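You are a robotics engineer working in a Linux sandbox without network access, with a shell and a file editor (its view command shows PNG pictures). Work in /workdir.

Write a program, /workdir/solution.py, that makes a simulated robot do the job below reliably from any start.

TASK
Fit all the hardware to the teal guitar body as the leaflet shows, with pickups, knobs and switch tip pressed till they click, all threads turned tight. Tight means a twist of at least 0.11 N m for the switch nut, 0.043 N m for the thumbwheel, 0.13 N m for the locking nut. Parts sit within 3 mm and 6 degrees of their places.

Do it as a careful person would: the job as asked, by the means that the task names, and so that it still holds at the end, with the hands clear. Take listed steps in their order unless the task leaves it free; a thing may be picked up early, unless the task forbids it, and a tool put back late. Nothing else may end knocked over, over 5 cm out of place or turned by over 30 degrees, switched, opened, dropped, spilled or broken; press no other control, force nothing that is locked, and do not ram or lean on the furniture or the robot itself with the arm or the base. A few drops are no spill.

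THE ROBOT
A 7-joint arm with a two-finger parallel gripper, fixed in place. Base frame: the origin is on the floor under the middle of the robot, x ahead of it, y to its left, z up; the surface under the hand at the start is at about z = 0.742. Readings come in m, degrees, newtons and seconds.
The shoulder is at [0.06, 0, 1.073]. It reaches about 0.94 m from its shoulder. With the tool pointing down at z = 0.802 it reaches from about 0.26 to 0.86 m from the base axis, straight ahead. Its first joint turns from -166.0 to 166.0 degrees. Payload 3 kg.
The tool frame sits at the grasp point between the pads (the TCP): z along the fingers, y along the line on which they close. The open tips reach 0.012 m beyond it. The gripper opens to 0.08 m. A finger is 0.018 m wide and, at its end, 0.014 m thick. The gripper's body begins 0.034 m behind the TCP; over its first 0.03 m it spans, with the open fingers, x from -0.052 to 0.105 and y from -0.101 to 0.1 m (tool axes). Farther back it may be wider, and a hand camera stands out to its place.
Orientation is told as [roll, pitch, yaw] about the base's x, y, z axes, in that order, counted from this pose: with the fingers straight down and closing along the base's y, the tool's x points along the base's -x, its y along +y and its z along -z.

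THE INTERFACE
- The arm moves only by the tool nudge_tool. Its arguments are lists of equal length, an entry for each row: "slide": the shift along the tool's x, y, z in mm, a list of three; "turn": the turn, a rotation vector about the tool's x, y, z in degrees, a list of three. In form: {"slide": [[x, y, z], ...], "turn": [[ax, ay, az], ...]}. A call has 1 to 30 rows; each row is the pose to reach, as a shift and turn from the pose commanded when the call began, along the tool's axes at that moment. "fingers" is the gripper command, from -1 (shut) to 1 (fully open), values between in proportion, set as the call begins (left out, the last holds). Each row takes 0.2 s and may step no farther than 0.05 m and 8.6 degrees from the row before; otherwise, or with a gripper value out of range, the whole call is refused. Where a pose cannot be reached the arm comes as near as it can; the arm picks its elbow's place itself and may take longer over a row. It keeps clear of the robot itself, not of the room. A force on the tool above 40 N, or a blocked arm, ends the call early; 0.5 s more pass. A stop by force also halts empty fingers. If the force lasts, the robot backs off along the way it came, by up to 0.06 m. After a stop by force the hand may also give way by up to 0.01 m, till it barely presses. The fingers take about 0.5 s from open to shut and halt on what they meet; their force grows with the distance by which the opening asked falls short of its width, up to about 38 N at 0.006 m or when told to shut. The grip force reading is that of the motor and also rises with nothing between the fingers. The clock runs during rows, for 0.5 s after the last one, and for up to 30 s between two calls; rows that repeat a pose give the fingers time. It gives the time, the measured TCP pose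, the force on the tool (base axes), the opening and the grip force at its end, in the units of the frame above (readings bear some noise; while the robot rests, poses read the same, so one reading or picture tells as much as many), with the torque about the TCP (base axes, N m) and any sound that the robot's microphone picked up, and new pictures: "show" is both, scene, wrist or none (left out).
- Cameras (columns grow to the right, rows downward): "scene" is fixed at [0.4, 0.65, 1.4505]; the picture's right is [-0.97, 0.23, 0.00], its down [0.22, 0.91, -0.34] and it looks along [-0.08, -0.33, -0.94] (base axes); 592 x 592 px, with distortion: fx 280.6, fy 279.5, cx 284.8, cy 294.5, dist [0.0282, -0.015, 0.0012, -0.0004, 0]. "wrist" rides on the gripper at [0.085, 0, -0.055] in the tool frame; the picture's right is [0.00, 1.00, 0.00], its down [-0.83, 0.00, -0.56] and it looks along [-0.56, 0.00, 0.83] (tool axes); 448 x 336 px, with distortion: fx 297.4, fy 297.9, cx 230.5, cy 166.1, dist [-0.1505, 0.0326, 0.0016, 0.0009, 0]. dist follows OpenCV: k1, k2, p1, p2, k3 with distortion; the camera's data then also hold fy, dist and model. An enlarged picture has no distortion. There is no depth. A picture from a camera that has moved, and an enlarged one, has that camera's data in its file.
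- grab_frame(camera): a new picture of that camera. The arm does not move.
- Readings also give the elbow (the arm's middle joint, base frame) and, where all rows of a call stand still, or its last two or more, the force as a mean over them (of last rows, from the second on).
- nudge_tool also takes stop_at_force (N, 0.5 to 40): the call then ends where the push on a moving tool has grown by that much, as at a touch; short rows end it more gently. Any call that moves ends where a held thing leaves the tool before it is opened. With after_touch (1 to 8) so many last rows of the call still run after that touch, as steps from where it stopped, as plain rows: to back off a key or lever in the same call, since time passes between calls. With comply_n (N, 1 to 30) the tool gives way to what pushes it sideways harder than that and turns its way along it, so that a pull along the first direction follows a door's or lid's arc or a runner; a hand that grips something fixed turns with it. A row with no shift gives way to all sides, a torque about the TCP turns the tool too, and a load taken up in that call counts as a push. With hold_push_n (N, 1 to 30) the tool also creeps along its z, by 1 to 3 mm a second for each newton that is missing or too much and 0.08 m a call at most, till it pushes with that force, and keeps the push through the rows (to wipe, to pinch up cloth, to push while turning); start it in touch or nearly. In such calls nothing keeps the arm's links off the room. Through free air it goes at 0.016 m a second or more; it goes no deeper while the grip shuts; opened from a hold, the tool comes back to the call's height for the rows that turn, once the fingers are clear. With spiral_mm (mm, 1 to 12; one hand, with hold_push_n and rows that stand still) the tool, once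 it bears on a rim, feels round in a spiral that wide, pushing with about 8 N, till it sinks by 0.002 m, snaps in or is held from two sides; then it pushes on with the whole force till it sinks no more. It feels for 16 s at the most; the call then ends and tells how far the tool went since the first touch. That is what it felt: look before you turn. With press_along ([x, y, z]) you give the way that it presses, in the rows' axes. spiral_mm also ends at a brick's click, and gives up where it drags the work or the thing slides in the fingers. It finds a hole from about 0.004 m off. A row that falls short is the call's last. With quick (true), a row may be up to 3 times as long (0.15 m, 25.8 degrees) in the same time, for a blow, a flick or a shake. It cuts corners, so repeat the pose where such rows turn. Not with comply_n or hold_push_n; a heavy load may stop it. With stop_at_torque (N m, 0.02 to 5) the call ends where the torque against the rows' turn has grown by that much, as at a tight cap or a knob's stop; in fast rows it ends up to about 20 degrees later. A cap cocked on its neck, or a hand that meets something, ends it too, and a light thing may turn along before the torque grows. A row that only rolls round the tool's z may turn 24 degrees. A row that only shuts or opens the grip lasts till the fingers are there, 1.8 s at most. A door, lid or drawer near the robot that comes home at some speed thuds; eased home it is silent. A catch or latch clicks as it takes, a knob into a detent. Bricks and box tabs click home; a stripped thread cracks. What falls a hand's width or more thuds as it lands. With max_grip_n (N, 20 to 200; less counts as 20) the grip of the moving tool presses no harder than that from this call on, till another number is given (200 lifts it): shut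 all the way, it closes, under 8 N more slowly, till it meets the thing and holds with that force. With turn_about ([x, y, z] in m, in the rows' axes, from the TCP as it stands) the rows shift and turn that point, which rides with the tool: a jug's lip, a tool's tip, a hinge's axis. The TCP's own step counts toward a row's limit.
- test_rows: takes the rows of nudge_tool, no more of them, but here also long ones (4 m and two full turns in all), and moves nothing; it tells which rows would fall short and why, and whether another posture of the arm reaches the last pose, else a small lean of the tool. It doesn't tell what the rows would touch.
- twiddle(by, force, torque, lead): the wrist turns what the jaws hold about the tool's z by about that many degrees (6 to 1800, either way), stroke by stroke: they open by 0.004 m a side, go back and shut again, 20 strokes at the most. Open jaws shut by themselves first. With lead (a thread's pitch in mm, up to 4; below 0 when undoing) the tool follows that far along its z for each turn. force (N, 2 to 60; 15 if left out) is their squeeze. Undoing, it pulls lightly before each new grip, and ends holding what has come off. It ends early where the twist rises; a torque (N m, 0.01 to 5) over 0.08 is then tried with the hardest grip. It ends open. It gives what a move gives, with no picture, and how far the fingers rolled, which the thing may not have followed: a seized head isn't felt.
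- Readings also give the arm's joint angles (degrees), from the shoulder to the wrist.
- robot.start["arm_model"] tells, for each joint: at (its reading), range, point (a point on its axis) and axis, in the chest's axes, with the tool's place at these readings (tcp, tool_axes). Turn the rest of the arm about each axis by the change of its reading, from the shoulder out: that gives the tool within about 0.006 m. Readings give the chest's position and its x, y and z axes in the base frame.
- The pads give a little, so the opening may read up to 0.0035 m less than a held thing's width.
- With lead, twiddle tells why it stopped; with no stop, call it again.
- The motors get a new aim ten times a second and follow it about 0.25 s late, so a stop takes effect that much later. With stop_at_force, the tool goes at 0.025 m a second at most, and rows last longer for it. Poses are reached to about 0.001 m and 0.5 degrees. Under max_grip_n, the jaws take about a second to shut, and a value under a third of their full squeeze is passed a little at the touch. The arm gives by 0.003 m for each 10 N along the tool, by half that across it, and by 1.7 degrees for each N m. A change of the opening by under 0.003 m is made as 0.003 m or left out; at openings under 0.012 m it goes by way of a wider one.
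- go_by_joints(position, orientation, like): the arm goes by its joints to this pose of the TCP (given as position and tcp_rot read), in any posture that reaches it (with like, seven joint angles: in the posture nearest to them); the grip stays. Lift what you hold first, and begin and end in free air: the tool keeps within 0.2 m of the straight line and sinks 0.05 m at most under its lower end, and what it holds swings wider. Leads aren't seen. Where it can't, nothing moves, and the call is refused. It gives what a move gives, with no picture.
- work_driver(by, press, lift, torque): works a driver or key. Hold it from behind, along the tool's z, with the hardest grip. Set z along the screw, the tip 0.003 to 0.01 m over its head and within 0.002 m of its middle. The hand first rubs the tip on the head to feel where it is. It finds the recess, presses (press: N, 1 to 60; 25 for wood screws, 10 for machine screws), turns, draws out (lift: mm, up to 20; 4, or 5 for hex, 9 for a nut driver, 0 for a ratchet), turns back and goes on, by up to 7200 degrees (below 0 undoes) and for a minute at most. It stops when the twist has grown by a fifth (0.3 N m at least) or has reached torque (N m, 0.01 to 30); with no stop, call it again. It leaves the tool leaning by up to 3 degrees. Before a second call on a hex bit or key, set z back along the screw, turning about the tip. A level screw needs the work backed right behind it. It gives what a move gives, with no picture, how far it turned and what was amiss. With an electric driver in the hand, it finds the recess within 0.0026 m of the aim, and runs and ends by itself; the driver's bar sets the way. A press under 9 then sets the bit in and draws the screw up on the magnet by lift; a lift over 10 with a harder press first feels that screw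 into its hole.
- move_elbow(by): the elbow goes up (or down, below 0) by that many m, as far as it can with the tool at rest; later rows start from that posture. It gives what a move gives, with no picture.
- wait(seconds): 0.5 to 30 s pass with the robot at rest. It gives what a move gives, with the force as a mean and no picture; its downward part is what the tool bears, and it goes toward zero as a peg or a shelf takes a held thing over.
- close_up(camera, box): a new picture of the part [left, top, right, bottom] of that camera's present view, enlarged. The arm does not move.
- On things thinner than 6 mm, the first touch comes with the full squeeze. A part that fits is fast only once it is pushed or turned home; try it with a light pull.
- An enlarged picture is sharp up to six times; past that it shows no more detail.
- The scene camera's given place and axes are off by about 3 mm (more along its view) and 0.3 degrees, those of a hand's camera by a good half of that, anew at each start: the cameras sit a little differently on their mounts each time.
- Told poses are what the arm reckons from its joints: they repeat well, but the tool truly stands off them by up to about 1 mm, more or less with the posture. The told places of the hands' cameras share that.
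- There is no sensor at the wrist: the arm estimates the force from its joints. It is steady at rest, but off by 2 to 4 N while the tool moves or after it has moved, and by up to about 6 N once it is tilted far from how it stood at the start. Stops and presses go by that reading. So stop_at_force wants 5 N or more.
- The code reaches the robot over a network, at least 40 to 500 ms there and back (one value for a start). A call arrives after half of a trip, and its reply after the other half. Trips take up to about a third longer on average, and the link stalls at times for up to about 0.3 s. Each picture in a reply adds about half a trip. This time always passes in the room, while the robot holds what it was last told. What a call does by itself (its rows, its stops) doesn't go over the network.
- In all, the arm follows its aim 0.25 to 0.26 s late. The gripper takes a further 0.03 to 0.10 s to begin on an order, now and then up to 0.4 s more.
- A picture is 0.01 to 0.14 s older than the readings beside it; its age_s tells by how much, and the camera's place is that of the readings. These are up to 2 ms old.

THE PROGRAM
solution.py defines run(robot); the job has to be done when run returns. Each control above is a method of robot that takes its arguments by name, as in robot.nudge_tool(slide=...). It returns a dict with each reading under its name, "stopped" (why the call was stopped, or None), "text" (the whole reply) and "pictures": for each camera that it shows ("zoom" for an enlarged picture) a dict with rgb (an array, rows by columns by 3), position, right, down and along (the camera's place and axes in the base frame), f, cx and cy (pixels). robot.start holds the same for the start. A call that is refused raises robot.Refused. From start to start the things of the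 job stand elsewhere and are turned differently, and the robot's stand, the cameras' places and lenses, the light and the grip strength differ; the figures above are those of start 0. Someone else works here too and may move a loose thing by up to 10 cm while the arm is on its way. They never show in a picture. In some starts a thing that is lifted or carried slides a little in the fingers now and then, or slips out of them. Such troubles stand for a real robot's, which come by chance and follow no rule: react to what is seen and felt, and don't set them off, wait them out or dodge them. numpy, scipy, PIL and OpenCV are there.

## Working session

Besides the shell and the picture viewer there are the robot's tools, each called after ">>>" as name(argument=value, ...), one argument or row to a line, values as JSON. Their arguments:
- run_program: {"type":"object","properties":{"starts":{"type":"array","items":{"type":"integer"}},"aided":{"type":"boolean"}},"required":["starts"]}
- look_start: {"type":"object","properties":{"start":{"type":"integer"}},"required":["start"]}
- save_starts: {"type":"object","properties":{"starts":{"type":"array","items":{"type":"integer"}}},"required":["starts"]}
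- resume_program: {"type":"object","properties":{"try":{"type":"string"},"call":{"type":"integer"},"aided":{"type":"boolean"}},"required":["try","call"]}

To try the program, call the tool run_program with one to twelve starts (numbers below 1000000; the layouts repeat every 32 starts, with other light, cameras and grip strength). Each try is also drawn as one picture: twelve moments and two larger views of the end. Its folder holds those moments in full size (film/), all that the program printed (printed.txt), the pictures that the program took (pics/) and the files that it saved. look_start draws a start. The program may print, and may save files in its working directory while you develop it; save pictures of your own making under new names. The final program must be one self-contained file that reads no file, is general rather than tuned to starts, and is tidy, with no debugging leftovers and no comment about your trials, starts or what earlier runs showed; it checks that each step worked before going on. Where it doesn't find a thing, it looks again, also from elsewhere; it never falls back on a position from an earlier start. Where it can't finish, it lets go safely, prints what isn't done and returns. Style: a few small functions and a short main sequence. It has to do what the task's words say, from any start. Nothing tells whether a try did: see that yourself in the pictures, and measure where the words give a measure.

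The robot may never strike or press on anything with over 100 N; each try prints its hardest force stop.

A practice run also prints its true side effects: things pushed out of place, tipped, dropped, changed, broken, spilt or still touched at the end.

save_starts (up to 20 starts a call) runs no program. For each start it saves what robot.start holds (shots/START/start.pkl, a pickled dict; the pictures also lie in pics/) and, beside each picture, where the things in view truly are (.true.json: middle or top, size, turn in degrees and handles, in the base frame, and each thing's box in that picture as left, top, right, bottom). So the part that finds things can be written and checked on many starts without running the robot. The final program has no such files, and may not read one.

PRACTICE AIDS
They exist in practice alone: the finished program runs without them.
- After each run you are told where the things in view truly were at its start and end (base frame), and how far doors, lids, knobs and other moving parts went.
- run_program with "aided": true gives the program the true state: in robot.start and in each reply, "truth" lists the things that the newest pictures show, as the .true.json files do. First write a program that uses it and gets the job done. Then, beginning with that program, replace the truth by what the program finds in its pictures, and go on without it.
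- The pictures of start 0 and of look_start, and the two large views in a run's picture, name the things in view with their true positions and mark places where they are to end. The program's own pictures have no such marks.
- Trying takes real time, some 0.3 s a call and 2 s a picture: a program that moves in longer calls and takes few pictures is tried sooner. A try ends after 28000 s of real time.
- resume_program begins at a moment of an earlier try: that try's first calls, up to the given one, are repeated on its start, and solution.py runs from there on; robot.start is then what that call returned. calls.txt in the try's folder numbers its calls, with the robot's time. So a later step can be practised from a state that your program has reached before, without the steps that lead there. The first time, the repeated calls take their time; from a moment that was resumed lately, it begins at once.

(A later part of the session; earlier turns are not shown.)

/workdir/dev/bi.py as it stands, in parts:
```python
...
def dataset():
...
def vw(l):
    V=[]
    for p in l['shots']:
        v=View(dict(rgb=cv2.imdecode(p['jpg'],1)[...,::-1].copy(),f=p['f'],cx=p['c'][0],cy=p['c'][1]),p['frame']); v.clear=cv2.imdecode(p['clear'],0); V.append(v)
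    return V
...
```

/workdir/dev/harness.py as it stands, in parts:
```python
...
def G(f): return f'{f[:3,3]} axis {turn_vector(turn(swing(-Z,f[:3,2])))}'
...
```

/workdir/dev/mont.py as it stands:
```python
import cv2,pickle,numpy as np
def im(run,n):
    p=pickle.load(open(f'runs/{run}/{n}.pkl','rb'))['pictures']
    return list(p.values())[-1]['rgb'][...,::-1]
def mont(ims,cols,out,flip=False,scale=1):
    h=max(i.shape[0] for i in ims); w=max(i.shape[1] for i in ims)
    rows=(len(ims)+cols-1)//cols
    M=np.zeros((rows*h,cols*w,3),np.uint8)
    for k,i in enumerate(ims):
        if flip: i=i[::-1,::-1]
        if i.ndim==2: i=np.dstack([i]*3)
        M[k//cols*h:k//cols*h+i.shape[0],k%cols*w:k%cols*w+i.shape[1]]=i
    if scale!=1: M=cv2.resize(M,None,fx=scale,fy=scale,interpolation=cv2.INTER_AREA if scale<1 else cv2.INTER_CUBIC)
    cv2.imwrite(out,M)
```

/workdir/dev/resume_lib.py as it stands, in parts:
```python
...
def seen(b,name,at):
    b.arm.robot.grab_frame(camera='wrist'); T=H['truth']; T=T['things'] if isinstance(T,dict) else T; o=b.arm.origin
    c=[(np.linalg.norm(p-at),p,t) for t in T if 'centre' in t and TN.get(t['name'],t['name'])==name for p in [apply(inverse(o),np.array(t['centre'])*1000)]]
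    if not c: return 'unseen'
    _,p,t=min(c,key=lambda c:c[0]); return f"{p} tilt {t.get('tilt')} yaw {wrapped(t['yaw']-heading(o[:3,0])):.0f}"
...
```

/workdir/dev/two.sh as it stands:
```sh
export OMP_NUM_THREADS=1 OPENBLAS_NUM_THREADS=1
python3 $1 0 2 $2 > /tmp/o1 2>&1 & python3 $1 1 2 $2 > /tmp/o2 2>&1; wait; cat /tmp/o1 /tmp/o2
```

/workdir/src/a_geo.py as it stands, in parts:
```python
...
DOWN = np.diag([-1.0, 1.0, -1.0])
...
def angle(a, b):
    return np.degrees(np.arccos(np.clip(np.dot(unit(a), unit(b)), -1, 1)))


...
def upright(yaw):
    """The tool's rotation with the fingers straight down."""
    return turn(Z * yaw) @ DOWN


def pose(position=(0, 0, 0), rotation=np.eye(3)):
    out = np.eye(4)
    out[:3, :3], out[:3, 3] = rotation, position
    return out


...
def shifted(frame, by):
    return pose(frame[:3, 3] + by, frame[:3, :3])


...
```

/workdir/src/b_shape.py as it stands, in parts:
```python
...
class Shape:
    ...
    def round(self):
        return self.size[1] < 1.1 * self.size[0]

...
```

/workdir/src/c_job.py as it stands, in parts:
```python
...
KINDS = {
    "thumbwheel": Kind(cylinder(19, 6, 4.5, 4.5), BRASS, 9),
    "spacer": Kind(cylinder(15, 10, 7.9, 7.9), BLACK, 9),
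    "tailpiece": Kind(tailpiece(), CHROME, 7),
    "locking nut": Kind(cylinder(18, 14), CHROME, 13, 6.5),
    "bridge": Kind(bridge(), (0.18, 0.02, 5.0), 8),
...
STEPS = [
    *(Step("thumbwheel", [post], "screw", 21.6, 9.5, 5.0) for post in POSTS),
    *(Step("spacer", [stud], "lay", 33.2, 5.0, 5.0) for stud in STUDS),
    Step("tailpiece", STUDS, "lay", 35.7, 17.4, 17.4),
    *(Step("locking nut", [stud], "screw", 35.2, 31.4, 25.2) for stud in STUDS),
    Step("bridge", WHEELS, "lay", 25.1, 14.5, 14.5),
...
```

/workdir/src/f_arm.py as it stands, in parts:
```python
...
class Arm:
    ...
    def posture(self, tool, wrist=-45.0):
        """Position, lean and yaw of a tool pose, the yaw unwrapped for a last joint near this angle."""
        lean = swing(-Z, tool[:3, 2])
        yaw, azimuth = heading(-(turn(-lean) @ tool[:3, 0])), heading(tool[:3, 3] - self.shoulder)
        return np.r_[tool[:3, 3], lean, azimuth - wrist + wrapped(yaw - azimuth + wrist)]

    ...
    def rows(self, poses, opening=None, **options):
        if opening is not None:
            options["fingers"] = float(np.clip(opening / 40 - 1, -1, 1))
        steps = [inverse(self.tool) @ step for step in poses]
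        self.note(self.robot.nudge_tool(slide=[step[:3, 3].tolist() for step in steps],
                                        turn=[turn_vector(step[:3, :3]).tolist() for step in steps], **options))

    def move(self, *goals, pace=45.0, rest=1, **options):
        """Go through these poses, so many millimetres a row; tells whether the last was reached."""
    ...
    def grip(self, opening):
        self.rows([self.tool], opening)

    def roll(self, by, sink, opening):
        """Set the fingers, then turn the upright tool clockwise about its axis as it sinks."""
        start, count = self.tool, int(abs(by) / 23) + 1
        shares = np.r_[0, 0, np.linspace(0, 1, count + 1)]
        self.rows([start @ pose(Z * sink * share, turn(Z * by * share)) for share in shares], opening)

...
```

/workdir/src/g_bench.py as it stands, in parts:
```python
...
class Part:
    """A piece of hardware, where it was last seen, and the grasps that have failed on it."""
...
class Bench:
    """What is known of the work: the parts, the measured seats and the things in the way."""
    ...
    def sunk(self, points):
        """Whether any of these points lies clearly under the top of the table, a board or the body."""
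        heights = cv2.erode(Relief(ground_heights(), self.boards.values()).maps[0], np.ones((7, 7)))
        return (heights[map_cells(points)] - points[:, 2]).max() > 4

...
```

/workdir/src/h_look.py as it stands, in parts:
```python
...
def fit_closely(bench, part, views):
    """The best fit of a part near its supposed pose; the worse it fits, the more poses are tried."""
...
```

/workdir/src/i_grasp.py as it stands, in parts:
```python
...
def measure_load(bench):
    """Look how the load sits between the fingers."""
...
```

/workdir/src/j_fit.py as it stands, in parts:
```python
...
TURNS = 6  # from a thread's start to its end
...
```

```bash
cd /workdir/src; cat d_fit.py e_find.py
```

```text
# ---------------------------------------------------------------- fitting shapes to pictures

COARSE = (1.5, 1.2, 1, 0.8, 0.6, 0.5)
FINE = (0.7, 0.5, 0.4, 0.3, 0.25, 0.2, 0.15, 0.12)
# how far a fit may leave its guess, as three shifts and three turns
FLAT, FREE = (20, 20, 1, 0.02, 0.02, 9), (3, 3, 3, 10, 10, 10)


def lookup(image, pixels):
    """Bilinear samples of an image at an array of pixel positions."""
    flat = pixels.reshape(-1, 2).astype(np.float32)
    padded = np.resize(flat, (len(flat) // 1024 + 1, 1024, 2))
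    values = cv2.remap(image, padded, None, cv2.INTER_LINEAR, borderMode=cv2.BORDER_REPLICATE)
    return values.reshape((-1,) + image.shape[2:])[:len(flat)].reshape(pixels.shape[:-1] + image.shape[2:])


class View:
    """An undistorted picture and its camera's pose. Each screen is a cloud of points that blocks the sight."""

    def __init__(self, picture, frame, screens=()):
        self.rgb, self.frame, self.eye = picture["rgb"], frame, frame[:3, 3]
        self.f, self.centre = picture["f"], np.array([picture["cx"], picture["cy"]])
        self.clear = np.pad(np.ones(np.subtract(self.rgb.shape[:2], 8), np.uint8), 4)
        for pixels, depth in map(self.project, screens):
            if (depth > 20).any():
                cv2.fillConvexPoly(self.clear, cv2.convexHull(np.int32(pixels[depth > 20])), 0)

    def project(self, points):
        local = (points - self.eye) @ self.frame[:3, :3]
        depth = np.maximum(local[..., 2], 1.0)
        return self.centre + self.f * local[..., :2] / depth[..., None], depth

    def sees(self, points):
        return lookup(self.clear, self.project(points)[0]) > 0

    def colour(self, points):
        """The median warmth, greenness and brightness at these points."""
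        logs = np.log(lookup(self.rgb, self.project(points)[0]) + 25.0)
        return np.median(logs @ [(1, -0.5, 0), (0, 1, 1), (-1, -0.5, 0)], axis=-2)


def slopes(view, blur):
    """Gradients of the log colours, scaled so that a step reads as its height."""
    smooth = cv2.GaussianBlur(np.log(view.rgb.astype(np.float32) + 25), (0, 0), blur) * (blur * 2.5 / 8)
    return cv2.Sobel(smooth, -1, 1, 0), cv2.Sobel(smooth, -1, 0, 1)


def visible(shape, frame, view):
    eye = apply(inverse(frame), view.eye)
    edges = shape.edges[shape.facing(eye[None])[0]]
    if len(shape.blocks) > 1 or not shape.round:
        edges = edges[~shape.hides(edges[:, 0], eye)]
    return edges[view.sees(apply(frame, edges[:, 0]))]


def match(edges, frame, view, reach):
    """For each edge point: its place, the way across it, how far off the picture's edge is, and how clear."""
    points = apply(frame, edges[:, 0])
    across = unit(np.cross(points - view.eye, edges[:, 1] @ frame[:3, :3].T))
    pixels = view.project(points)[0]
    normal = view.project(points + across)[0] - pixels
    scale, normal = np.linalg.norm(normal, axis=1) + 1e-6, unit(normal)[:, None]
    spread = np.clip(reach * scale.mean(), 0.8, 20)
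    steps = np.arange(-int(2.5 * spread) - 2, int(2.5 * spread) + 3)
    gx, gy = (lookup(g, pixels[:, None] + normal * steps[:, None]) for g in slopes(view, 1.0 if spread < 6 else 2.0))
    with_edge = np.linalg.norm(gx * normal[..., :1] + gy * normal[..., 1:], axis=-1)
    against = np.linalg.norm(gx * normal[..., 1:] - gy * normal[..., :1], axis=-1)[:, 1:-1]
    left, middle, right = with_edge[:, :-2], with_edge[:, 1:-1], with_edge[:, 2:]
    peak = (middle > left) & (middle >= right)
    offsets = steps[1:-1] + 0.5 * peak * (left - right) / np.minimum(left - 2 * middle + right, -1e-9)
    strength = np.maximum(middle - 1.5 * against - 0.03, 0)
    weights = peak * strength / (strength + 0.1) * np.exp(-offsets ** 2 / 2 / spread ** 2)
    best = np.arange(len(points)), weights.argmax(1)
    return points, across, offsets[best] / scale, weights[best]


def plainly(weights, _):
    return weights.mean()


def evenly(weights, directions):
    """A mean of the weights that is low unless the edges of each direction are borne out."""
    ways = np.abs(directions).argmax(1)
    counts = np.bincount(ways)
    means = np.bincount(ways, weights) / np.maximum(counts, 1)
    return np.exp(np.average(np.log(means + 0.01), weights=counts ** 0.3 * (counts > 8) + 1e-6))


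def refine(shape, frame, views, reaches, give, prior=None, judge=plainly):
    """Fit a pose to the pictures' edges; give is how far it may leave the prior (three shifts, three turns).

    Returns the share of the shape's edges that the pictures bear out, and the pose."""
    prior = frame if prior is None else prior
    stiffness = np.r_[1 / np.square(give), np.full(3 * len(views), 1 / 0.25 ** 2)]
    drifts, support = np.zeros((len(views), 3)), []
    for stage, reach in enumerate(reaches):
        if stage % 3 == 0:
            shown = [visible(shape, frame, view) for view in views]
        state = np.r_[frame[:3, 3] - prior[:3, 3], turn_vector(frame[:3, :3] @ prior[:3, :3].T), drifts.ravel()]
        matrix, pull, support = np.diag(stiffness), -stiffness * state, []
        for k, (view, edges) in enumerate(zip(views, shown)):
            if len(edges) < 8:
                continue
            points, across, offsets, weights = match(edges, shifted(frame, drifts[k]), view, reach)
            rows = np.zeros((len(points), len(state)))
            rows[:, :3] = rows[:, 6 + 3 * k:9 + 3 * k] = across
            rows[:, 3:6] = np.radians(np.cross(points - frame[:3, 3], across))
            weighted = rows.T * weights * min(1, 60 / len(points)) / (0.5 * reach) ** 2
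            matrix, pull = matrix + weighted @ rows, pull + weighted @ offsets
            support.append((weights, edges[:, 1]))
        step = np.linalg.solve(matrix, pull)
        frame = pose(frame[:3, 3] + step[:3], turn(step[3:6]) @ frame[:3, :3])
        drifts += step[6:].reshape(-1, 3)
    return (float(judge(*map(np.concatenate, zip(*support)))) if support else 0.0), frame


def slide(shape, frame, views, spans, step):
    """The shift within these spans that lays the shape on the most edges."""
    shifts = grid(*(np.arange(-int(s / step), int(s / step) + 1) * step for s in spans))
    total = -1e-6 * np.linalg.norm(shifts, axis=1)
    for view in views:
        edges = visible(shape, frame, view)
        edges = edges[::len(edges) // 100 + 1]
        if len(edges) < 8:
            continue
        points = apply(frame, edges[:, 0])
        pixels, depth = view.project(points)
        along = unit(view.project(points + edges[:, 1] @ frame[:3, :3].T)[0] - pixels)
        spots = view.project(points + shifts[:, None])[0]
        gx, gy = (lookup(g, spots) for g in slopes(view, round(max(1.0, 0.55 * step * view.f / depth.mean()), 1)))
        strength = np.linalg.norm(gx * along[:, 1:] - gy * along[:, :1], axis=-1)
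        strength = np.maximum(strength - np.linalg.norm(gx * along[:, :1] + gy * along[:, 1:], axis=-1), 0)
        total += (strength / (strength + 0.15)).mean(1)
    return shifted(frame, shifts[total.argmax()])


def best(fits):
    return max(fits, key=lambda fit: fit[0])


def ranked(fits):
    return sorted(fits, key=lambda fit: -fit[0])


def likeness(kind, frames, views, cast):
    """For each pose: how well the colour just inside the outline suits the kind of part, from 0 to 1."""
    points = np.array([apply(frame, kind.shape.inner) for frame in frames])
    shown = np.array([view.sees(points).mean(1) > 0.8 for view in views])
    colours = np.array([view.colour(points) for view in views]) - cast
    misfit = np.sum(((colours - kind.colour) / (0.3, 0.13, 0.75)) ** 2, -1)
    return (shown / (1 + misfit ** 2)).sum(0) / np.maximum(shown.sum(0), 1)


def attitudes(shape, frame):
    """A pose turned about its middle in all the ways that the part may lie."""
    if not shape.round:
        return [frame @ pose(rotation=turn(Y * roll)) for roll in range(0, 360, 12)]
    return [pose(frame[:3, 3], turn(Z * yaw) @ turn(Y * tilt))
            for tilt in (0, 30, 60, 90) for yaw in range(0, 360, 360 // (1 + tilt // 5))]


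def right_way_up(kind, frame, views):
    """The pose, turned over if the pictures show the part's underside at what was taken for its top."""
    sign, middle = telltale(kind.shape, kind.bore), sum(kind.shape.blocks[0][3:]) / 2

    def evidence(way):
        if not len(sign.edges):
            return way[2, 2]
        facing = [view for view in views if angle(view.eye - way[:3, 3], way[:3, 2] * (-1 if kind.bore else 1)) < 77]
        support = refine(sign, way, facing, (0.4, 0.3, 0.25), (0.3, 0.3, 0.3, 0.1, 0.1, 0.1))[0]
        return support - (0.3 if kind.bore else 0.12) if facing else 0

    return max(frame, frame @ pose(2 * Z * middle, DOWN), key=evidence)


# ---------------------------------------------------------------- searching for parts

CELL, LAYER, LAYERS = 1.25, 2.5, 20
ROUND_LEANS = [(0, 0), (20, 0), (40, 0), (62, 0), (90, 0)]
LONG_LEANS = [(0, 0), (20, 0), (-20, 0), (0, 11), (0, -11), (90, 0), (-90, 0)]


def flatten(views, corner, cells):
    """Edge directions (as doubled angles) that pictures from one eye show on a level plane, and where they show it."""
    steps = (np.arange(2 * cells) - 0.5) * CELL / 2
    plane = (corner + grid(steps, steps, [0])).reshape(2 * cells, -1, 3)
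    field = np.zeros(plane.shape, np.float32)
    for view in views:
        pixels, depth = view.project(plane)
        rgb = cv2.GaussianBlur(view.rgb, (0, 0), np.clip(0.2 * view.f / depth.mean(), 0.1, 4))
        smooth = cv2.GaussianBlur(np.log(lookup(rgb, pixels).astype(np.float32) + 25), (0, 0), 1.0)
        gy, gx = cv2.Sobel(smooth, -1, 1, 0), cv2.Sobel(smooth, -1, 0, 1)
        xx, yy, xy = (np.einsum("ijk,ijk->ij", a, b) for a, b in ((gx, gx), (gy, gy), (gx, gy)))
        weight = lookup(view.clear, pixels) / (xx + yy + 0.2)
        field += np.dstack([yy - xx, -2 * xy, xx + yy + 0.2]) * weight[..., None]
    return cv2.resize(field / np.maximum(field[..., 2:], 1), (cells, cells), interpolation=cv2.INTER_AREA)


@functools.lru_cache(maxsize=None)
def templates(shape, lean):
    """For each heading of a leaning shape: its rotation, its middle's height, and edge points with their directions."""
    tilt, dip = lean
    yaws = range(0, 360, 360 // (1 + tilt // 5)) if shape.round else range(0, 180, 5)
    eyes, out = grid((-110, 110), (-110, 110), [350]), []
    for yaw in yaws:
        rotation = turn(Z * yaw) @ turn(X * dip) @ turn(Y * tilt)
        edges = shape.edges[np.nonzero(shape.facing(eyes @ rotation))[1], :2] @ rotation.T
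        edges = edges[np.abs(edges[:, 1, 2]) < 0.7]
        bins = np.round(np.arctan2(edges[:, 1, 1], edges[:, 1, 0]) * 8 / np.pi).astype(int) % 8
        order = np.argsort(bins, kind="stable")
        shares = np.cumsum(np.bincount(bins)[bins[order]] ** -0.6)
        picks = order[np.searchsorted(shares, (np.arange(80) + 0.5) / 80 * shares[-1])]
        out.append((rotation, -(shape.points @ rotation[2]).min(), edges[picks, 0], bins[picks]))
    return out


class Volume:
    """The edges on which pictures from several eyes agree, in level layers above a square of the floor."""

    def __init__(self, groups, centre, half, floor):
        self.groups, self.corner = groups, np.r_[np.subtract(centre, half), floor]
        cells = 2 * int(half / CELL)
        total = np.zeros((LAYERS, cells, cells, 3), np.float32)
        for views in groups:
            field, eye = flatten(views, self.corner + Z * 15, cells), views[0].eye - self.corner
            for k, scale in enumerate((eye[2] - np.arange(LAYERS) * LAYER) / (eye[2] - 15)):
                zoom = np.c_[np.eye(2) * scale, eye[1::-1] / CELL * (1 - scale)]
                total[k] += cv2.warpAffine(field, zoom, (cells, cells))
        self.edges = (total[..., 0] + 1j * total[..., 1]) / np.maximum(total[..., 2], min(len(groups), 2.5))
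        self.strength = {shrink: self.by_direction(shrink) for shrink in (1, 2)}

    def by_direction(self, shrink):
        cells = self.edges.shape[1] // shrink
        edges = self.edges.reshape(LAYERS, cells, shrink, cells, shrink).mean((2, 4))
        edges = np.pad(edges, ((1, 12), (0, 0), (0, 0))).ravel()
        return [np.int16(np.maximum((edges * 1j ** (-k / 2)).real, -0.3) * 100) for k in range(8)]

    def ridges(self):
        """Points on the clear edges."""
        strength = np.abs(self.edges)
        cells = np.argwhere(strength.max(0) > 0.62)
        return self.corner + np.c_[cells * CELL, strength.argmax(0)[tuple(cells.T)] * LAYER]

    def propose(self, shape, lean, count):
        """The poses at which a leaning shape best matches the edges, each with its score."""
        shrink = 1 if shape.round else 2
        cell, cells, options = CELL * shrink, self.edges.shape[1] // shrink, templates(shape, lean)
        top, choice = np.zeros((2, 8 * cells * cells), np.int16)
        for k, (_, height, points, bins) in enumerate(options):
            spots = np.round((points + Z * height) / (cell, cell, LAYER)).astype(int)
            total = np.zeros_like(top)
            for start, direction in zip(np.maximum((spots + (0, 0, 1)) @ (cells, 1, cells * cells), 0), bins):
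                total += self.strength[shrink][direction][start:start + len(top)]
            choice[total > top] = k
            np.maximum(top, total, out=top)
        top, choice = top.reshape(8, cells, cells), choice.reshape(8, cells, cells)
        level, score = top.argmax(0), top.max(0)
        peaks = np.argwhere((score == ndimage.maximum_filter(score, 9)) & (score > 800))
        for i, j in peaks[np.argsort(-score[tuple(peaks.T)])[:count]]:
            rotation, height = options[choice[level[i, j], i, j]][:2]
            place = (i + 0.5) * cell - CELL / 2, (j + 0.5) * cell - CELL / 2, level[i, j] * LAYER + height
            yield score[i, j] / 8000, pose(self.corner + place, rotation)

    def showing(self, shape, frame):
        """From each eye, the picture that shows most of a shape."""
        corners = np.r_[shape.box(frame, 0), shape.box(frame, 8)]
        shown = [best((view.sees(corners).sum(), view) for view in views) for views in self.groups]
        return [view for count, view in shown if count > 7]

    def places(self, kind, cast, count):
        """Where a kind of part may lie, the likeliest place first; each place is a list of scores and poses."""
        leans, places = ROUND_LEANS if kind.shape.round else LONG_LEANS, []
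        guesses = [guess for lean in leans for guess in self.propose(kind.shape, lean, count)]
        suits = likeness(kind, [frame for _, frame in guesses], sum(self.groups, []), cast) if guesses else []
        for score, frame in ranked((score * suit, frame) for (score, frame), suit in zip(guesses, suits)):
            place = next((place for place in places if apart(place[0][1], frame) < 9), None)
            if place:
                place.append((score, frame))
            elif score > 0.1:
                places.append([(score, frame)])
        return places

    def fit(self, kind, cast, place):
        """The score and the pose of a kind of part at such a place."""
        views = self.showing(kind.shape, place[0][1])
        if len(views) < 2:
            return 0.0, place[0][1]
        support, frame = best(refine(kind.shape, frame, views, COARSE, FREE, judge=evenly)
                              for score, frame in place[:6] if score > 0.6 * place[0][0])
        return support * likeness(kind, [frame], views, cast)[0] ** 0.5, frame
```

```bash
cd /workdir/dev; cat bi.py; cat lib.py | head -30
```

```text
# inspection data set
from data import *
import time,types,re,os
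g=load(); globals().update(g)
def dataset():
    out=[]
    for f in sorted(glob.glob('/workdir/runs/019_start*/shots.pkl')+glob.glob('/workdir/runs/02[0-9]_start*/shots.pkl')):
        key=f.split('/')[3]; fn=f'/tmp/in_{key}.pkl'
        if not os.path.exists(fn):
            D=pickle.load(open(f,'rb')); L=[]
            for l in D.get('looks') or []:
                sh=[p for p in D['shots'] if l['n']<=p['n']<=l.get('end',-1) and any(t[0]=='inspect' and t[1]==l['n'] for t in p['tag'])]
                if len(sh)<2: continue
                T=[(NAMES.get(t['name'],t['name']),apply(inverse(D['origin']),np.array(t['centre'])*1000),t.get('tilt')) for p in sh for t in (p['truth']['things'] if isinstance(p['truth'],dict) else p['truth']) if 'centre' in t]
                true=[t for t in T if t[0]==l['name'] and np.linalg.norm(t[1]-l['guess'][:3,3])<14]
                L.append(dict(l,key=key,shots=[{k:p[k] for k in ('jpg','f','c','frame','clear')} for p in sh],true=true[-1] if true else None,fin=any(t[0]=='finish' for t in sh[0]['tag'])))
            pickle.dump(L,open(fn,'wb'))
        out+=pickle.load(open(fn,'rb'))
    return out
def vw(l):
    V=[]
    for p in l['shots']:
        v=View(dict(rgb=cv2.imdecode(p['jpg'],1)[...,::-1].copy(),f=p['f'],cx=p['c'][0],cy=p['c'][1]),p['frame']); v.clear=cv2.imdecode(p['clear'],0); V.append(v)
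    return V
def label(l):
    if l['true'] is not None:
        t=angle(l['frame'][:3,2],Z); tt=l['true'][2]
        return 'real' if l['ok'] and np.linalg.norm(l['true'][1]-l['frame'][:3,3])<3.5 and abs(min(t,180-t)-min(tt,180-tt))<12 else 'lost'
    return 'real' if l['after']>.4 else 'fake'
import sys,pickle,time; sys.path.insert(0,'/workdir/dev')
for m in ('g_geo','g_view','g_shape','g_parts','g_fit','g_arm0'): exec(open(f'/workdir/dev/{m}.py').read())
from mont import mont
np.set_printoptions(precision=2,suppress=True,linewidth=200)
def fine(d):
    return pose(d['tool'][:3,3],Rotation.from_matrix(d['told'][:,:3]@LENS[:3,:3].T).as_matrix())
def mk(d,M,tool=None):
    tool=fine(d) if tool is None else tool
    v=View(dict(rgb=d['rgb'],f=d['f'],cx=d['centre'][0],cy=d['centre'][1]),tool@M,[(fingers(round(d['width'],1)),tool)]); v.width=d['width']; return v
def raw(run):
    out={}
    for t,d in pickle.load(open(f'/workdir/runs/{run}/data.pkl','rb')): out.setdefault(t,[]).append(d)
    return out
def draw(sh,T,v,img=None,col=(0,0,255)):
    I=v.rgb[...,::-1].copy() if img is None else img
    for p in v.project(apply(T,visible(sh,T,v)[:,0]))[0]: cv2.circle(I,(int(p[0]*8+.5),int(p[1]*8+.5)),7,col,-1,cv2.LINE_AA,3)
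    return I
```

```bash
cd /workdir/dev; cat > t42.py <<'EOF'
from bi import *
D=[l for l in dataset() if l['key'][:3] in('023','026') and l['ok'] and l['after']>.36 and not l['fin']]
RIV={'switch nut':['locking nut','thumbwheel','spacer'],'locking nut':['switch nut','spacer'],'spacer':['tone knob','locking nut'],'tone knob':['spacer','locking nut'],
 'volume knob':['thumbwheel','switch tip'],'thumbwheel':['volume knob','switch nut','locking nut'],'switch tip':['volume knob','thumbwheel'],'bridge':['tailpiece'],'tailpiece':['bridge'],
 'neck pickup':['bridge pickup','small ring','tailpiece'],'bridge pickup':['neck pickup'],'large ring':['small ring'],'small ring':['large ring','neck pickup'],'washer':['switch nut','locking nut']}
R=collections.defaultdict(list); t=time.time(); cnt=collections.Counter()
import random; random.seed(1); random.shuffle(D)
for l in D[int(sys.argv[1])::int(sys.argv[2])]:
    cnt[l['name']]+=1
    if cnt[l['name']]>8: continue
    V=vw(l); B=types.SimpleNamespace(cast=l['cast'],sunk=lambda P:Bench.sunk(types.SimpleNamespace(boards={}),P))
    for r in RIV[l['name']]:
        s,f=fit_closely(B,Part(r,l['frame'],.5),V); R[l['name'],r].append((round(s,2),round(l['after'],2),round(angle(f[:3,2],Z))))
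for k in sorted(R): print(k,sorted(R[k])[::-1][:5])
print(time.time()-t)
EOF
timeout 570 bash two.sh t42.py | sed 's/np.float64//g'
```

```text
Traceback (most recent call last):
  File "/workdir/dev/t42.py", line 2, in <module>
    D=[l for l in dataset() if l['key'][:3] in('023','026') and l['ok'] and l['after']>.36 and not l['fin']]
                  ~~~~~~~^^
  File "/workdir/dev/bi.py", line 18, in dataset
    out+=pickle.load(open(fn,'rb'))
         ~~~~~~~~~~~^^^^^^^^^^^^^^^
_pickle.UnpicklingError: pickle data was truncated
('bridge', 'tailpiece') [((0.24), (0.64), 18), ((0.19), (0.56), 144), ((0.16), (0.39), 75), ((0.13), (0.53), 152), ((0.12), (0.53), 150)]
('bridge pickup', 'neck pickup') [((0.37), (0.79), 180), ((0.36), (0.77), 180), ((0.34), (0.75), 180), ((0.32), (0.74), 180), ((0.28), (0.72), 178)]
('large ring', 'small ring') [((0.45), (0.83), 2), ((0.45), (0.75), 178), ((0.33), (0.86), 8), ((0.32), (0.84), 175), ((0.3), (0.83), 162)]
('locking nut', 'spacer') [((0.25), (0.5), 34), ((0.25), (0.47), 87), ((0.24), (0.44), 41), ((0.23), (0.51), 36), ((0.22), (0.44), 44)]
('locking nut', 'switch nut') [((0.33), (0.44), 4), ((0.32), (0.51), 4), ((0.3), (0.5), 5), ((0.3), (0.44), 4), ((0.28), (0.42), 4)]
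('neck pickup', 'bridge pickup') [((0.29), (0.45), 180), ((0.29), (0.45), 144), ((0.21), (0.49), 79), ((0.15), (0.47), 173), ((0.15), (0.44), 6)]
('neck pickup', 'small ring') [((0.17), (0.4), 172), ((0.12), (0.44), 121), ((0.11), (0.49), 98), ((0.1), (0.49), 120), ((0.1), (0.47), 178)]
('neck pickup', 'tailpiece') [((0.21), (0.45), 107), ((0.2), (0.49), 154), ((0.18), (0.47), 55), ((0.17), (0.4), 96), ((0.15), (0.47), 12)]
('small ring', 'large ring') [((0.38), (0.82), 180), ((0.36), (0.84), 180), ((0.27), (0.85), 179), ((0.24), (0.83), 7), ((0.24), (0.79), 7)]
('small ring', 'neck pickup') [((0.38), (0.83), 173), ((0.36), (0.83), 173), ((0.32), (0.79), 84), ((0.31), (0.82), 175), ((0.3), (0.85), 81)]
('spacer', 'locking nut') [((0.27), (0.75), 36), ((0.27), (0.74), 37), ((0.24), (0.67), 90), ((0.17), (0.72), 67), ((0.16), (0.74), 38)]
('spacer', 'tone knob') [((0.22), (0.72), 82), ((0.14), (0.75), 88), ((0.13), (0.74), 85), ((0.12), (0.67), 88), ((0.12), (0.59), 56)]
('switch nut', 'locking nut') [((0.51), (0.59), 6), ((0.48), (0.56), 6), ((0.47), (0.55), 6), ((0.45), (0.55), 6), ((0.45), (0.53), 6)]
('switch nut', 'spacer') [((0.35), (0.56), 25), ((0.34), (0.55), 25), ((0.33), (0.54), 45), ((0.32), (0.53), 45), ((0.31), (0.46), 27)]
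('switch nut', 'thumbwheel') [((0.15), (0.56), 1), ((0.14), (0.59), 0), ((0.14), (0.55), 0), ((0.14), (0.54), 0), ((0.13), (0.55), 0)]
('switch tip', 'thumbwheel') [((0.22), (0.61), 58), ((0.17), (0.63), 94), ((0.16), (0.54), 66), ((0.14), (0.54), 57), ((0.12), (0.58), 26)]
('switch tip', 'volume knob') [((0.09), (0.54), 32), ((0.06), (0.63), 67), ((0.04), (0.56), 67), ((0.04), (0.53), 95), ((0.03), (0.53), 97)]
('tailpiece', 'bridge') [((0.28), (0.58), 178), ((0.27), (0.56), 164), ((0.27), (0.41), 126), ((0.25), (0.53), 176), ((0.24), (0.61), 178)]
('thumbwheel', 'locking nut') [((0.32), (0.42), 1), ((0.21), (0.48), 7), ((0.19), (0.49), 7), ((0.17), (0.58), 7), ((0.16), (0.6), 44)]
('thumbwheel', 'switch nut') [((0.27), (0.42), 1), ((0.19), (0.48), 1), ((0.18), (0.49), 0), ((0.17), (0.58), 0), ((0.14), (0.6), 0)]
('thumbwheel', 'volume knob') [((0.06), (0.58), 23), ((0.06), (0.49), 21), ((0.05), (0.56), 19), ((0.05), (0.54), 21), ((0.04), (0.6), 19)]
('tone knob', 'locking nut') [((0.32), (0.72), 27), ((0.31), (0.69), 46), ((0.29), (0.71), 28), ((0.29), (0.63), 27), ((0.28), (0.72), 50)]
('tone knob', 'spacer') [((0.36), (0.63), 30), ((0.32), (0.69), 1), ((0.32), (0.63), 1), ((0.31), (0.72), 1), ((0.31), (0.71), 1)]
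('volume knob', 'switch tip') [((0.2), (0.51), 47), ((0.17), (0.55), 41), ((0.17), (0.54), 48), ((0.16), (0.51), 31), ((0.14), (0.48), 39)]
('volume knob', 'thumbwheel') [((0.26), (0.55), 23), ((0.23), (0.51), 19), ((0.2), (0.51), 55), ((0.2), (0.45), 25), ((0.19), (0.54), 18)]
('washer', 'locking nut') [((0.28), (0.67), 37), ((0.27), (0.66), 37), ((0.27), (0.65), 38), ((0.27), (0.65), 37), ((0.26), (0.65), 38)]
('washer', 'switch nut') [((0.23), (0.65), 60), ((0.21), (0.65), 45), ((0.2), (0.64), 40), ((0.2), (0.63), 40), ((0.19), (0.67), 60)]
398.79742908477783
```

```bash
cd /workdir/dev; cat rb.py; cat resume_lib.py; cat e3.py; sed -n 358,370p ../runs/026_start240/calls.txt; rm -f /tmp/in_026_start224.pkl.tmp
```

```text
# rb.py experiment.py : solution.py = src + harness + resume lib + experiment
import sys,glob
src=''.join(open(f).read() for f in sorted(glob.glob('/workdir/src/?_*.py')))+open('/workdir/dev/harness.py').read()+open('/workdir/dev/resume_lib.py').read()+open(sys.argv[1]).read()
open('/workdir/solution.py','w').write(src); compile(src,'s','exec')

# ---- resume harness: RUN (folder) and experiment(bench) are defined by the experiment file
def restore(robot,folder):
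    import types
    s=int(folder.split('start')[-1]); D=pickle.load(open(f'/workdir/runs/{folder}/shots.pkl','rb'))
    st=dict(D.get('start') or pickle.load(open(f'/workdir/shots/{s}/start.pkl','rb')))
    dog=Dog(robot,LIMIT,1500); dog.start=st; b=Bench(dog); H['bench']=b; H['t0']=time.time(); b.arm.rebase(D['origin']); b.arm.note(robot.start); b.arm.clicks=0
    txt=open(f'/workdir/runs/{folder}/log.txt').read()
    b.arm.mount=pose(np.array(re.search(r'calibrate -> \[(.*?)\]',txt)[1].split(),float))@LENS
    b.cast=np.array(re.search(r'cast \[(.*?)\]',txt)[1].split(),float)/100
    return b
def seen(b,name,at):
    b.arm.robot.grab_frame(camera='wrist'); T=H['truth']; T=T['things'] if isinstance(T,dict) else T; o=b.arm.origin
    c=[(np.linalg.norm(p-at),p,t) for t in T if 'centre' in t and TN.get(t['name'],t['name'])==name for p in [apply(inverse(o),np.array(t['centre'])*1000)]]
    if not c: return 'unseen'
    _,p,t=min(c,key=lambda c:c[0]); return f"{p} tilt {t.get('tilt')} yaw {wrapped(t['yaw']-heading(o[:3,0])):.0f}"
def run(robot):
    b=restore(robot,FOLDER)
    try: experiment(b)
    except BaseException: print(traceback.format_exc()[-900:])
    finally: pickle.dump(dict(shots=H['shots'],looks=H.get('looks'),origin=b.arm.origin),open('shots.pkl','wb'))
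FOLDER='023_start126'
def experiment(b):
    a=b.arm; place=pose((116.4,40.1,0)); step=STEPS[5]; kind=KINDS[step.name]; pitch=6.2/6; width=18
    def tq(): return round(H['last']['wrist_torque'][2],3)
    def centre(yaw=135,dz=0.7): a.move(pose(place[:3,3]+Z*(step.home+dz+kind.lift),upright(yaw)),pace=8,opening=width+9)
    def S(): return seen(b,step.name,place[:3,3])
    print('start',a.tool[:3,3],S())
    def tw(by,force,torque):
        centre(); t=H['t']; a.note(a.robot.twiddle(by=by,force=force,torque=torque,lead=pitch)); r=H['last']; print('tw',by,force,torque,'|',(r['stopped'] or '-')[:60],r['fingers rolled'],r['strokes'],round(r['time_s']-t),S()); return r
    r=tw(240,32,.19); print(r['text'])
    for by,dz in ((12,.7),(25,.7),(25,-1.5),(25,-3),(-40,.7),(25,.7),(25,.7),(25,.7)):
        centre(135,dz); t1=tq(); a.grip(0); t1b=tq(); a.roll(by,0,0); t2=tq(); g=H['last']['gripper_force']; w=a.width; F=H['last']['ft_force']; a.note(a.robot.wait(seconds=1)); t3=tq(); a.grip(width+9); print('hard',by,dz,'|',t1,t1b,t2,t3,tq(),'grip',g,round(w,1),F,S())
    for force,torque in ((32,.17),(32,.15),(60,.19),(15,.19),(15,.15)): tw(120,force,torque)
    for lim in (.15,.18):
        centre(); t1=tq(); a.grip(0); start=a.tool; a.rows([start@pose(rotation=turn(Z*k)) for k in np.linspace(2,40,20)],stop_at_torque=lim); t2=tq(); st=a.stopped[:60]; an=angle(start[:3,0],a.tool[:3,0]); a.grip(width+9); print('stop_at',lim,t1,t2,tq(),st,round(an),S())
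358 860.4 s nudge_tool
359 862.1 s nudge_tool
360 863.2 s nudge_tool
361 863.7 s close_up
362 865.4 s nudge_tool
363 866.9 s nudge_tool
364 868.6 s nudge_tool
365 870.5 s nudge_tool
366 872.3 s nudge_tool
367 873.6 s nudge_tool
368 877.0 s nudge_tool
369 878.0 s nudge_tool
370 882.4 s nudge_tool
```

```bash
cd /workdir/dev; cat > e4.py <<'EOF'
FOLDER='026_start240'
def experiment(b):
    a=b.arm; place=pose((115.8,-41.6,0)); step=STEPS[6]
    part=Part('locking nut',pose((1,0,12.6),DOWN),1); b.load=part
    def S(): return seen(b,step.name,place[:3,3]+Z*35)
    def look(tag):
        s=S(); measure_load(b); print(tag,'tool',a.tool[:3,3],'w',round(a.width,1),'F',H['last'].get('ft_force'),'true',s,'| load',G(part.frame),H['supports'])
    look('rim')
    h=(a.tool@part.frame)[2,3]
    a.move(shifted(a.tool,Z*(step.touch-6-h)),pace=2,stop_at_force=14)
    look('pushed')
    a.grip(a.width+8); print('released',S()); a.robot.wait(seconds=1); print(S())
EOF
python3 rb.py e4.py
```

```text
(no output)
```

>>> resume_program(
  try="026_start240",
  call=364,
  aided=true,
)

```text
start 240: the program ran to its end; ended at 878 s after 9 calls; force stops 0; side effects: none; picture: runs/027_start240/film.png
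truly, at the start (base frame, m): small pickup ring middle [0.062, 0.627, 0.757], turned 45.0 degrees; large pickup ring middle [0.11, 0.675, 0.757], turned 45.0 degrees; switch washer middle [-0.007, 0.624, 0.756], turned -45.0 degrees; bridge middle [0.535, 0.235, 0.754], turned 12.0 degrees; tailpiece middle [0.587, 0.332, 0.762], turned 45.0 degrees; spacer middle [0.451, 0.197, 0.753], turned 25.0 degrees; spacer middle [0.633, 0.439, 0.745], turned 6.0 degrees; neck pickup middle [0.23, 0.828, 0.757], turned -23.0 degrees; bridge pickup middle [0.121, 0.818, 0.758], turned -136.0 degrees; switch nut middle [0.03, 0.587, 0.758], turned -45.0 degrees; switch tip middle [0.039, 0.506, 0.745], turned 163.0 degrees; thumbwheel middle [0.519, 0.332, 0.758], turned -45.0 degrees; locking nut middle [0.566, 0.285, 0.755], turned 18.0 degrees; thumbwheel middle [0.484, 0.297, 0.758], turned -45.0 degrees; locking nut middle [0.423, 0.12, 0.747], turned 85.0 degrees; volume knob middle [0.745, 0.429, 0.747], turned -130.0 degrees
truly, at the end (base frame, m): small pickup ring middle [0.062, 0.627, 0.757], turned 45.0 degrees; large pickup ring middle [0.11, 0.675, 0.757], turned 45.0 degrees; switch washer middle [-0.007, 0.624, 0.756], turned -45.0 degrees; bridge middle [0.535, 0.235, 0.754], turned 12.0 degrees; tailpiece middle [0.404, 0.396, 0.801], turned 134.0 degrees; spacer middle [0.376, 0.367, 0.789], turned 18.0 degrees; neck pickup middle [0.23, 0.828, 0.757], turned -23.0 degrees; bridge pickup middle [0.121, 0.818, 0.758], turned -136.0 degrees; switch nut middle [0.03, 0.587, 0.758], turned -45.0 degrees; switch tip middle [0.039, 0.506, 0.745], turned 163.0 degrees; thumbwheel middle [0.396, 0.457, 0.789], turned 21.0 degrees; locking nut middle [0.434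, 0.425, 0.809], turned 5.0 degrees; thumbwheel middle [0.344, 0.404, 0.789], turned 40.0 degrees; locking nut middle [0.376, 0.367, 0.815], turned 145.0 degrees; volume knob middle [0.745, 0.429, 0.747], turned -130.0 degrees; tone knob middle [0.383, 0.168, 0.747], turned -20.0 degrees
rim tool [116.1 -40.2  47.6] w 16.8 F None true [116.3 -41.3  34.9] tilt 0 yaw -172 | load [ 1.1 -0.  12.4] axis [0.1 0.1 0. ] [0.43, 0.24, 0.31, 0.22, 0.31]
pushed tool [115.2 -40.8  42.3] w 16.8 F None true [115.6 -42.   30.9] tilt 0 yaw -170 | load [ 1.8 -0.1 11.5] axis [0.  0.2 0. ] [0.46, 0.36, 0.32, 0.22, 0.32]
released [115.6 -42.   30.9] tilt 0 yaw -170
[115.6 -42.   30.9] tilt 0 yaw -170
```

```bash
cd /workdir/dev; cat > e5.py <<'EOF'
FOLDER='026_start240'
def experiment(b):
    a=b.arm; place=pose((115.8,-41.6,0)); step=STEPS[6]
    part=Part('locking nut',pose((1,0,12.6),DOWN),1); b.load=part
    def S(): return seen(b,step.name,place[:3,3]+Z*35)
    h=(a.tool@part.frame)[2,3]
    a.move(shifted(a.tool,Z*(step.touch-6-h)),pace=2,stop_at_force=14)
    a.grip(a.width+8); print('released',S())
    height=step.touch; kind, pitch = KINDS[step.name], (step.touch - step.home) / TURNS; width=18
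    a.move(pose(place[:3, 3] + Z * (height + kind.lift), upright(90)), pace=8, opening=width + 9)
    for _ in range(int((height - step.home) / pitch * 360 / 285)):
        a.roll(-185 - a.wrist, 0, width + 9)
        a.rows([pose(place[:3, 3] + Z * (height + kind.lift), upright(a.posture(a.tool)[6]))]); t0=a.tool[:3,3]; s0=S()
        a.roll(285, pitch * 285 / 360, width - 4)
        height -= pitch * 285 / 360
        print(t0,s0,'|',a.tool[:3,3],round(a.width,1),H['last']['ft_force'],S())
EOF
python3 rb.py e5.py
```

```text
(no output)
```

>>> resume_program(
  try="026_start240",
  call=364,
  aided=true,
)

```text
start 240: the program ran to its end; ended at 951 s after 39 calls; force stops 0; side effects: eg lock1 is still touched; picture: runs/028_start240/film.png
truly, at the start (base frame, m): small pickup ring middle [0.062, 0.627, 0.757], turned 45.0 degrees; large pickup ring middle [0.11, 0.675, 0.757], turned 45.0 degrees; switch washer middle [-0.007, 0.624, 0.756], turned -45.0 degrees; bridge middle [0.535, 0.235, 0.754], turned 12.0 degrees; tailpiece middle [0.587, 0.332, 0.762], turned 45.0 degrees; spacer middle [0.451, 0.197, 0.753], turned 25.0 degrees; spacer middle [0.633, 0.439, 0.745], turned 6.0 degrees; neck pickup middle [0.23, 0.828, 0.757], turned -23.0 degrees; bridge pickup middle [0.121, 0.818, 0.758], turned -136.0 degrees; switch nut middle [0.03, 0.587, 0.758], turned -45.0 degrees; switch tip middle [0.039, 0.506, 0.745], turned 163.0 degrees; thumbwheel middle [0.519, 0.332, 0.758], turned -45.0 degrees; locking nut middle [0.566, 0.285, 0.755], turned 18.0 degrees; thumbwheel middle [0.484, 0.297, 0.758], turned -45.0 degrees; locking nut middle [0.423, 0.12, 0.747], turned 85.0 degrees; volume knob middle [0.745, 0.429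, 0.747], turned -130.0 degrees
truly, at the end (base frame, m): small pickup ring middle [0.062, 0.627, 0.757], turned 45.0 degrees; large pickup ring middle [0.11, 0.675, 0.757], turned 45.0 degrees; switch washer middle [-0.007, 0.624, 0.756], turned -45.0 degrees; bridge middle [0.535, 0.235, 0.754], turned 12.0 degrees; tailpiece middle [0.405, 0.396, 0.801], turned 135.0 degrees; spacer middle [0.434, 0.425, 0.789], turned -21.0 degrees; spacer middle [0.376, 0.367, 0.789], turned 18.0 degrees; neck pickup middle [0.23, 0.828, 0.757], turned -23.0 degrees; bridge pickup middle [0.121, 0.818, 0.758], turned -136.0 degrees; switch nut middle [0.03, 0.587, 0.758], turned -45.0 degrees; switch tip middle [0.039, 0.506, 0.745], turned 163.0 degrees; thumbwheel middle [0.397, 0.456, 0.789], turned 21.0 degrees; locking nut middle [0.434, 0.424, 0.809], turned 5.0 degrees; thumbwheel middle [0.344, 0.404, 0.789], turned 41.0 degrees; locking nut middle [0.376, 0.367, 0.809], turned -49.0 degrees; volume knob middle [0.745, 0.429, 0.747], turned -130.0 degrees
released [115.6 -42.   30.9] tilt 0 yaw -170
[115.6 -41.7  44.6] [115.6 -42.   30.9] tilt 0 yaw -170 | [115.1 -42.2  43.5] 17.0 [-3.9, 1.5, 0.6] [115.6 -42.   29.9] tilt 0 yaw -96
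[115.3 -42.1  43.3] [115.6 -42.   29.9] tilt 0 yaw -96 | [115.3 -42.1  42.5] 16.8 [-2.9, 2.1, 0.1] [115.6 -42.   28.9] tilt 0 yaw -20
[115.5 -41.9  42.5] [115.6 -42.   28.9] tilt 0 yaw -20 | [115.3 -42.1  42. ] 16.8 [-2.1, 1.6, 0.0] [115.6 -42.   28.9] tilt 0 yaw 55
[116.  -42.1  42. ] [115.6 -42.   28.9] tilt 0 yaw 55 | [115.6 -42.1  40.3] 17.3 [-4.5, 2.6, -1.2] [115.6 -42.   27.9] tilt 0 yaw 130
[116.1 -41.9  41.1] [115.6 -42.   27.9] tilt 0 yaw 130 | [115.7 -42.1  39.5] 17.0 [-0.3, 1.9, 0.0] [115.6 -42.   26.9] tilt 0 yaw -155
[115.7 -41.5  39.9] [115.6 -42.   26.9] tilt 0 yaw -155 | [115.3 -42.1  39.4] 16.8 [-0.6, 1.9, -2.0] [115.6 -42.   25.9] tilt 0 yaw -80
[116.  -41.6  39.3] [115.6 -42.   25.9] tilt 0 yaw -79 | [115.5 -41.9  38.5] 17.0 [-2.1, 4.1, 0.0] [115.6 -42.   24.9] tilt 0 yaw -4
```

```bash
cd /workdir/dev; sed -n 364,396p ../runs/026_start240/calls.txt | tr '\n' ';'; cat > e6.py <<'EOF'
FOLDER='026_start240'
def experiment(b):
    a=b.arm; place=pose((115.8,-41.6,0)); step=STEPS[6]
    def S(): return seen(b,step.name,place[:3,3]+Z*35)
    print(a.tool[:3,3],a.width,a.wrist,S())
    a.robot.grab_frame(camera='scene'); print([ (t['name'],t['centre'],t.get('tilt')) for t in (H['truth']['things'] if isinstance(H['truth'],dict) else H['truth']) if 'lock' in t['name']])
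EOF
python3 rb.py e6.py
```

```text
364 868.6 s nudge_tool;365 870.5 s nudge_tool;366 872.3 s nudge_tool;367 873.6 s nudge_tool;368 877.0 s nudge_tool;369 878.0 s nudge_tool;370 882.4 s nudge_tool;371 886.6 s nudge_tool;372 887.7 s nudge_tool;373 891.8 s nudge_tool;374 896.2 s nudge_tool;375 897.4 s nudge_tool;376 901.8 s nudge_tool;377 906.1 s nudge_tool;378 907.2 s nudge_tool;379 911.5 s nudge_tool;380 915.8 s nudge_tool;381 916.9 s nudge_tool;382 921.0 s nudge_tool;383 925.3 s nudge_tool;384 926.5 s nudge_tool;385 930.8 s nudge_tool;386 935.2 s nudge_tool;387 936.3 s nudge_tool;388 940.6 s nudge_tool;389 943.5 s nudge_tool;390 944.8 s nudge_tool;391 974.7 s twiddle;392 979.0 s nudge_tool;393 987.5 s twiddle;394 992.2 s nudge_tool;395 1002.5 s twiddle;396 1004.2 s nudge_tool;
```

>>> resume_program(
  try="026_start240",
  call=370,
  aided=true,
)

```text
start 240: the program ran to its end; ended at 884 s after 2 calls; force stops 0; side effects: none; picture: runs/029_start240/film.png
truly, at the start (base frame, m): small pickup ring middle [0.062, 0.627, 0.757], turned 45.0 degrees; large pickup ring middle [0.11, 0.675, 0.757], turned 45.0 degrees; switch washer middle [-0.007, 0.624, 0.756], turned -45.0 degrees; bridge middle [0.535, 0.235, 0.754], turned 12.0 degrees; tailpiece middle [0.587, 0.332, 0.762], turned 45.0 degrees; spacer middle [0.451, 0.197, 0.753], turned 25.0 degrees; spacer middle [0.633, 0.439, 0.745], turned 6.0 degrees; neck pickup middle [0.23, 0.828, 0.757], turned -23.0 degrees; bridge pickup middle [0.121, 0.818, 0.758], turned -136.0 degrees; switch nut middle [0.03, 0.587, 0.758], turned -45.0 degrees; switch tip middle [0.039, 0.506, 0.745], turned 163.0 degrees; thumbwheel middle [0.519, 0.332, 0.758], turned -45.0 degrees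; locking nut middle [0.566, 0.285, 0.755], turned 18.0 degrees; thumbwheel middle [0.484, 0.297, 0.758], turned -45.0 degrees; locking nut middle [0.423, 0.12, 0.747], turned 85.0 degrees; volume knob middle [0.745, 0.429, 0.747], turned -130.0 degrees
truly, at the end (base frame, m): small pickup ring middle [0.062, 0.627, 0.757], turned 45.0 degrees; large pickup ring middle [0.11, 0.675, 0.757], turned 45.0 degrees; switch washer middle [-0.007, 0.624, 0.756], turned -45.0 degrees; bridge middle [0.535, 0.235, 0.754], turned 12.0 degrees; tailpiece middle [0.404, 0.395, 0.801], turned 134.0 degrees; spacer middle [0.434, 0.424, 0.789], turned -22.0 degrees; spacer middle [0.375, 0.367, 0.789], turned 18.0 degrees; neck pickup middle [0.23, 0.828, 0.757], turned -23.0 degrees; bridge pickup middle [0.121, 0.818, 0.758], turned -136.0 degrees; switch nut middle [0.03, 0.587, 0.758], turned -45.0 degrees; switch tip middle [0.039, 0.506, 0.745], turned 163.0 degrees; thumbwheel middle [0.396, 0.456, 0.789], turned 21.0 degrees; locking nut middle [0.433, 0.424, 0.809], turned 5.0 degrees; thumbwheel middle [0.344, 0.404, 0.789], turned 40.0 degrees; locking nut middle [0.371, 0.398, 0.791], turned -127.0 degrees; volume knob middle [0.745, 0.429, 0.747], turned -130.0 degrees
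[115.9 -41.7  43.4] 13.899999999999999 92.9 [ 90.1 -23.6   6.9] tilt 180 yaw -82
[('locking nut', [0.433, 0.424, 0.809], 0), ('locking nut', [0.371, 0.398, 0.791], 180)]
```

```bash
cd /workdir/dev; cat > e6.py <<'EOF'
FOLDER='026_start240'
def experiment(b):
    a=b.arm; place=pose((115.8,-41.6,0)); step=STEPS[6]
    part=Part('locking nut',pose((1,0,12.6),DOWN),1); b.load=part
    def S(): return seen(b,step.name,place[:3,3]+Z*35)
    print(a.tool[:3,3],a.width,a.wrist,S())
    measure_load(b); print(G(part.frame),H['supports'])
    a.grip(a.width+8); print('released',a.tool[:3,3],S())
    height=step.touch; kind, pitch = KINDS[step.name], (step.touch - step.home) / TURNS; width=18
    a.move(pose(place[:3, 3] + Z * (height + kind.lift), upright(90)), pace=8, opening=width + 9); print(S())
    a.roll(-185 - a.wrist, 0, width + 9); print(S())
EOF
python3 rb.py e6.py
```

```text
(no output)
```

>>> resume_program(
  try="026_start240",
  call=365,
  aided=true,
)

```text
start 240: the program ran to its end; ended at 880 s after 8 calls; force stops 0; side effects: none; picture: runs/030_start240/film.png
truly, at the start (base frame, m): small pickup ring middle [0.062, 0.627, 0.757], turned 45.0 degrees; large pickup ring middle [0.11, 0.675, 0.757], turned 45.0 degrees; switch washer middle [-0.007, 0.624, 0.756], turned -45.0 degrees; bridge middle [0.535, 0.235, 0.754], turned 12.0 degrees; tailpiece middle [0.587, 0.332, 0.762], turned 45.0 degrees; spacer middle [0.451, 0.197, 0.753], turned 25.0 degrees; spacer middle [0.633, 0.439, 0.745], turned 6.0 degrees; neck pickup middle [0.23, 0.828, 0.757], turned -23.0 degrees; bridge pickup middle [0.121, 0.818, 0.758], turned -136.0 degrees; switch nut middle [0.03, 0.587, 0.758], turned -45.0 degrees; switch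 tip middle [0.039, 0.506, 0.745], turned 163.0 degrees; thumbwheel middle [0.519, 0.332, 0.758], turned -45.0 degrees; locking nut middle [0.566, 0.285, 0.755], turned 18.0 degrees; thumbwheel middle [0.484, 0.297, 0.758], turned -45.0 degrees; locking nut middle [0.423, 0.12, 0.747], turned 85.0 degrees; volume knob middle [0.745, 0.429, 0.747], turned -130.0 degrees
truly, at the end (base frame, m): small pickup ring middle [0.062, 0.627, 0.757], turned 45.0 degrees; large pickup ring middle [0.11, 0.675, 0.757], turned 45.0 degrees; switch washer middle [-0.007, 0.624, 0.756], turned -45.0 degrees; bridge middle [0.535, 0.235, 0.754], turned 12.0 degrees; tailpiece middle [0.404, 0.395, 0.801], turned 134.0 degrees; neck pickup middle [0.23, 0.828, 0.757], turned -23.0 degrees; bridge pickup middle [0.121, 0.818, 0.758], turned -136.0 degrees; switch nut middle [0.03, 0.587, 0.758], turned -45.0 degrees; switch tip middle [0.039, 0.506, 0.745], turned 163.0 degrees; thumbwheel middle [0.396, 0.456, 0.789], turned 21.0 degrees; locking nut middle [0.433, 0.424, 0.809], turned 5.0 degrees; thumbwheel middle [0.344, 0.404, 0.789], turned 40.0 degrees; locking nut middle [0.374, 0.41, 0.793], turned 0.0 degrees; volume knob middle [0.745, 0.429, 0.747], turned -130.0 degrees; tone knob middle [0.383, 0.168, 0.747], turned -20.0 degrees; volume knob middle [0.699, 0.337, 0.747], turned 76.0 degrees
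[115.2 -41.3  42.6] 16.8 13.4 [116.3 -41.3  35.9] tilt 0 yaw -170
[ 1.8 -0.  11.6] axis [-0.  0.  0.] [0.49, 0.28, 0.35, 0.21, 0.34]
released [115.9 -40.1  46.9] [118.4 -37.7  29.9] tilt 53 yaw -174
[118.4 -37.7  29.9] tilt 53 yaw -174
[ 83.8 -13.    8.9] tilt 87 yaw 45
```

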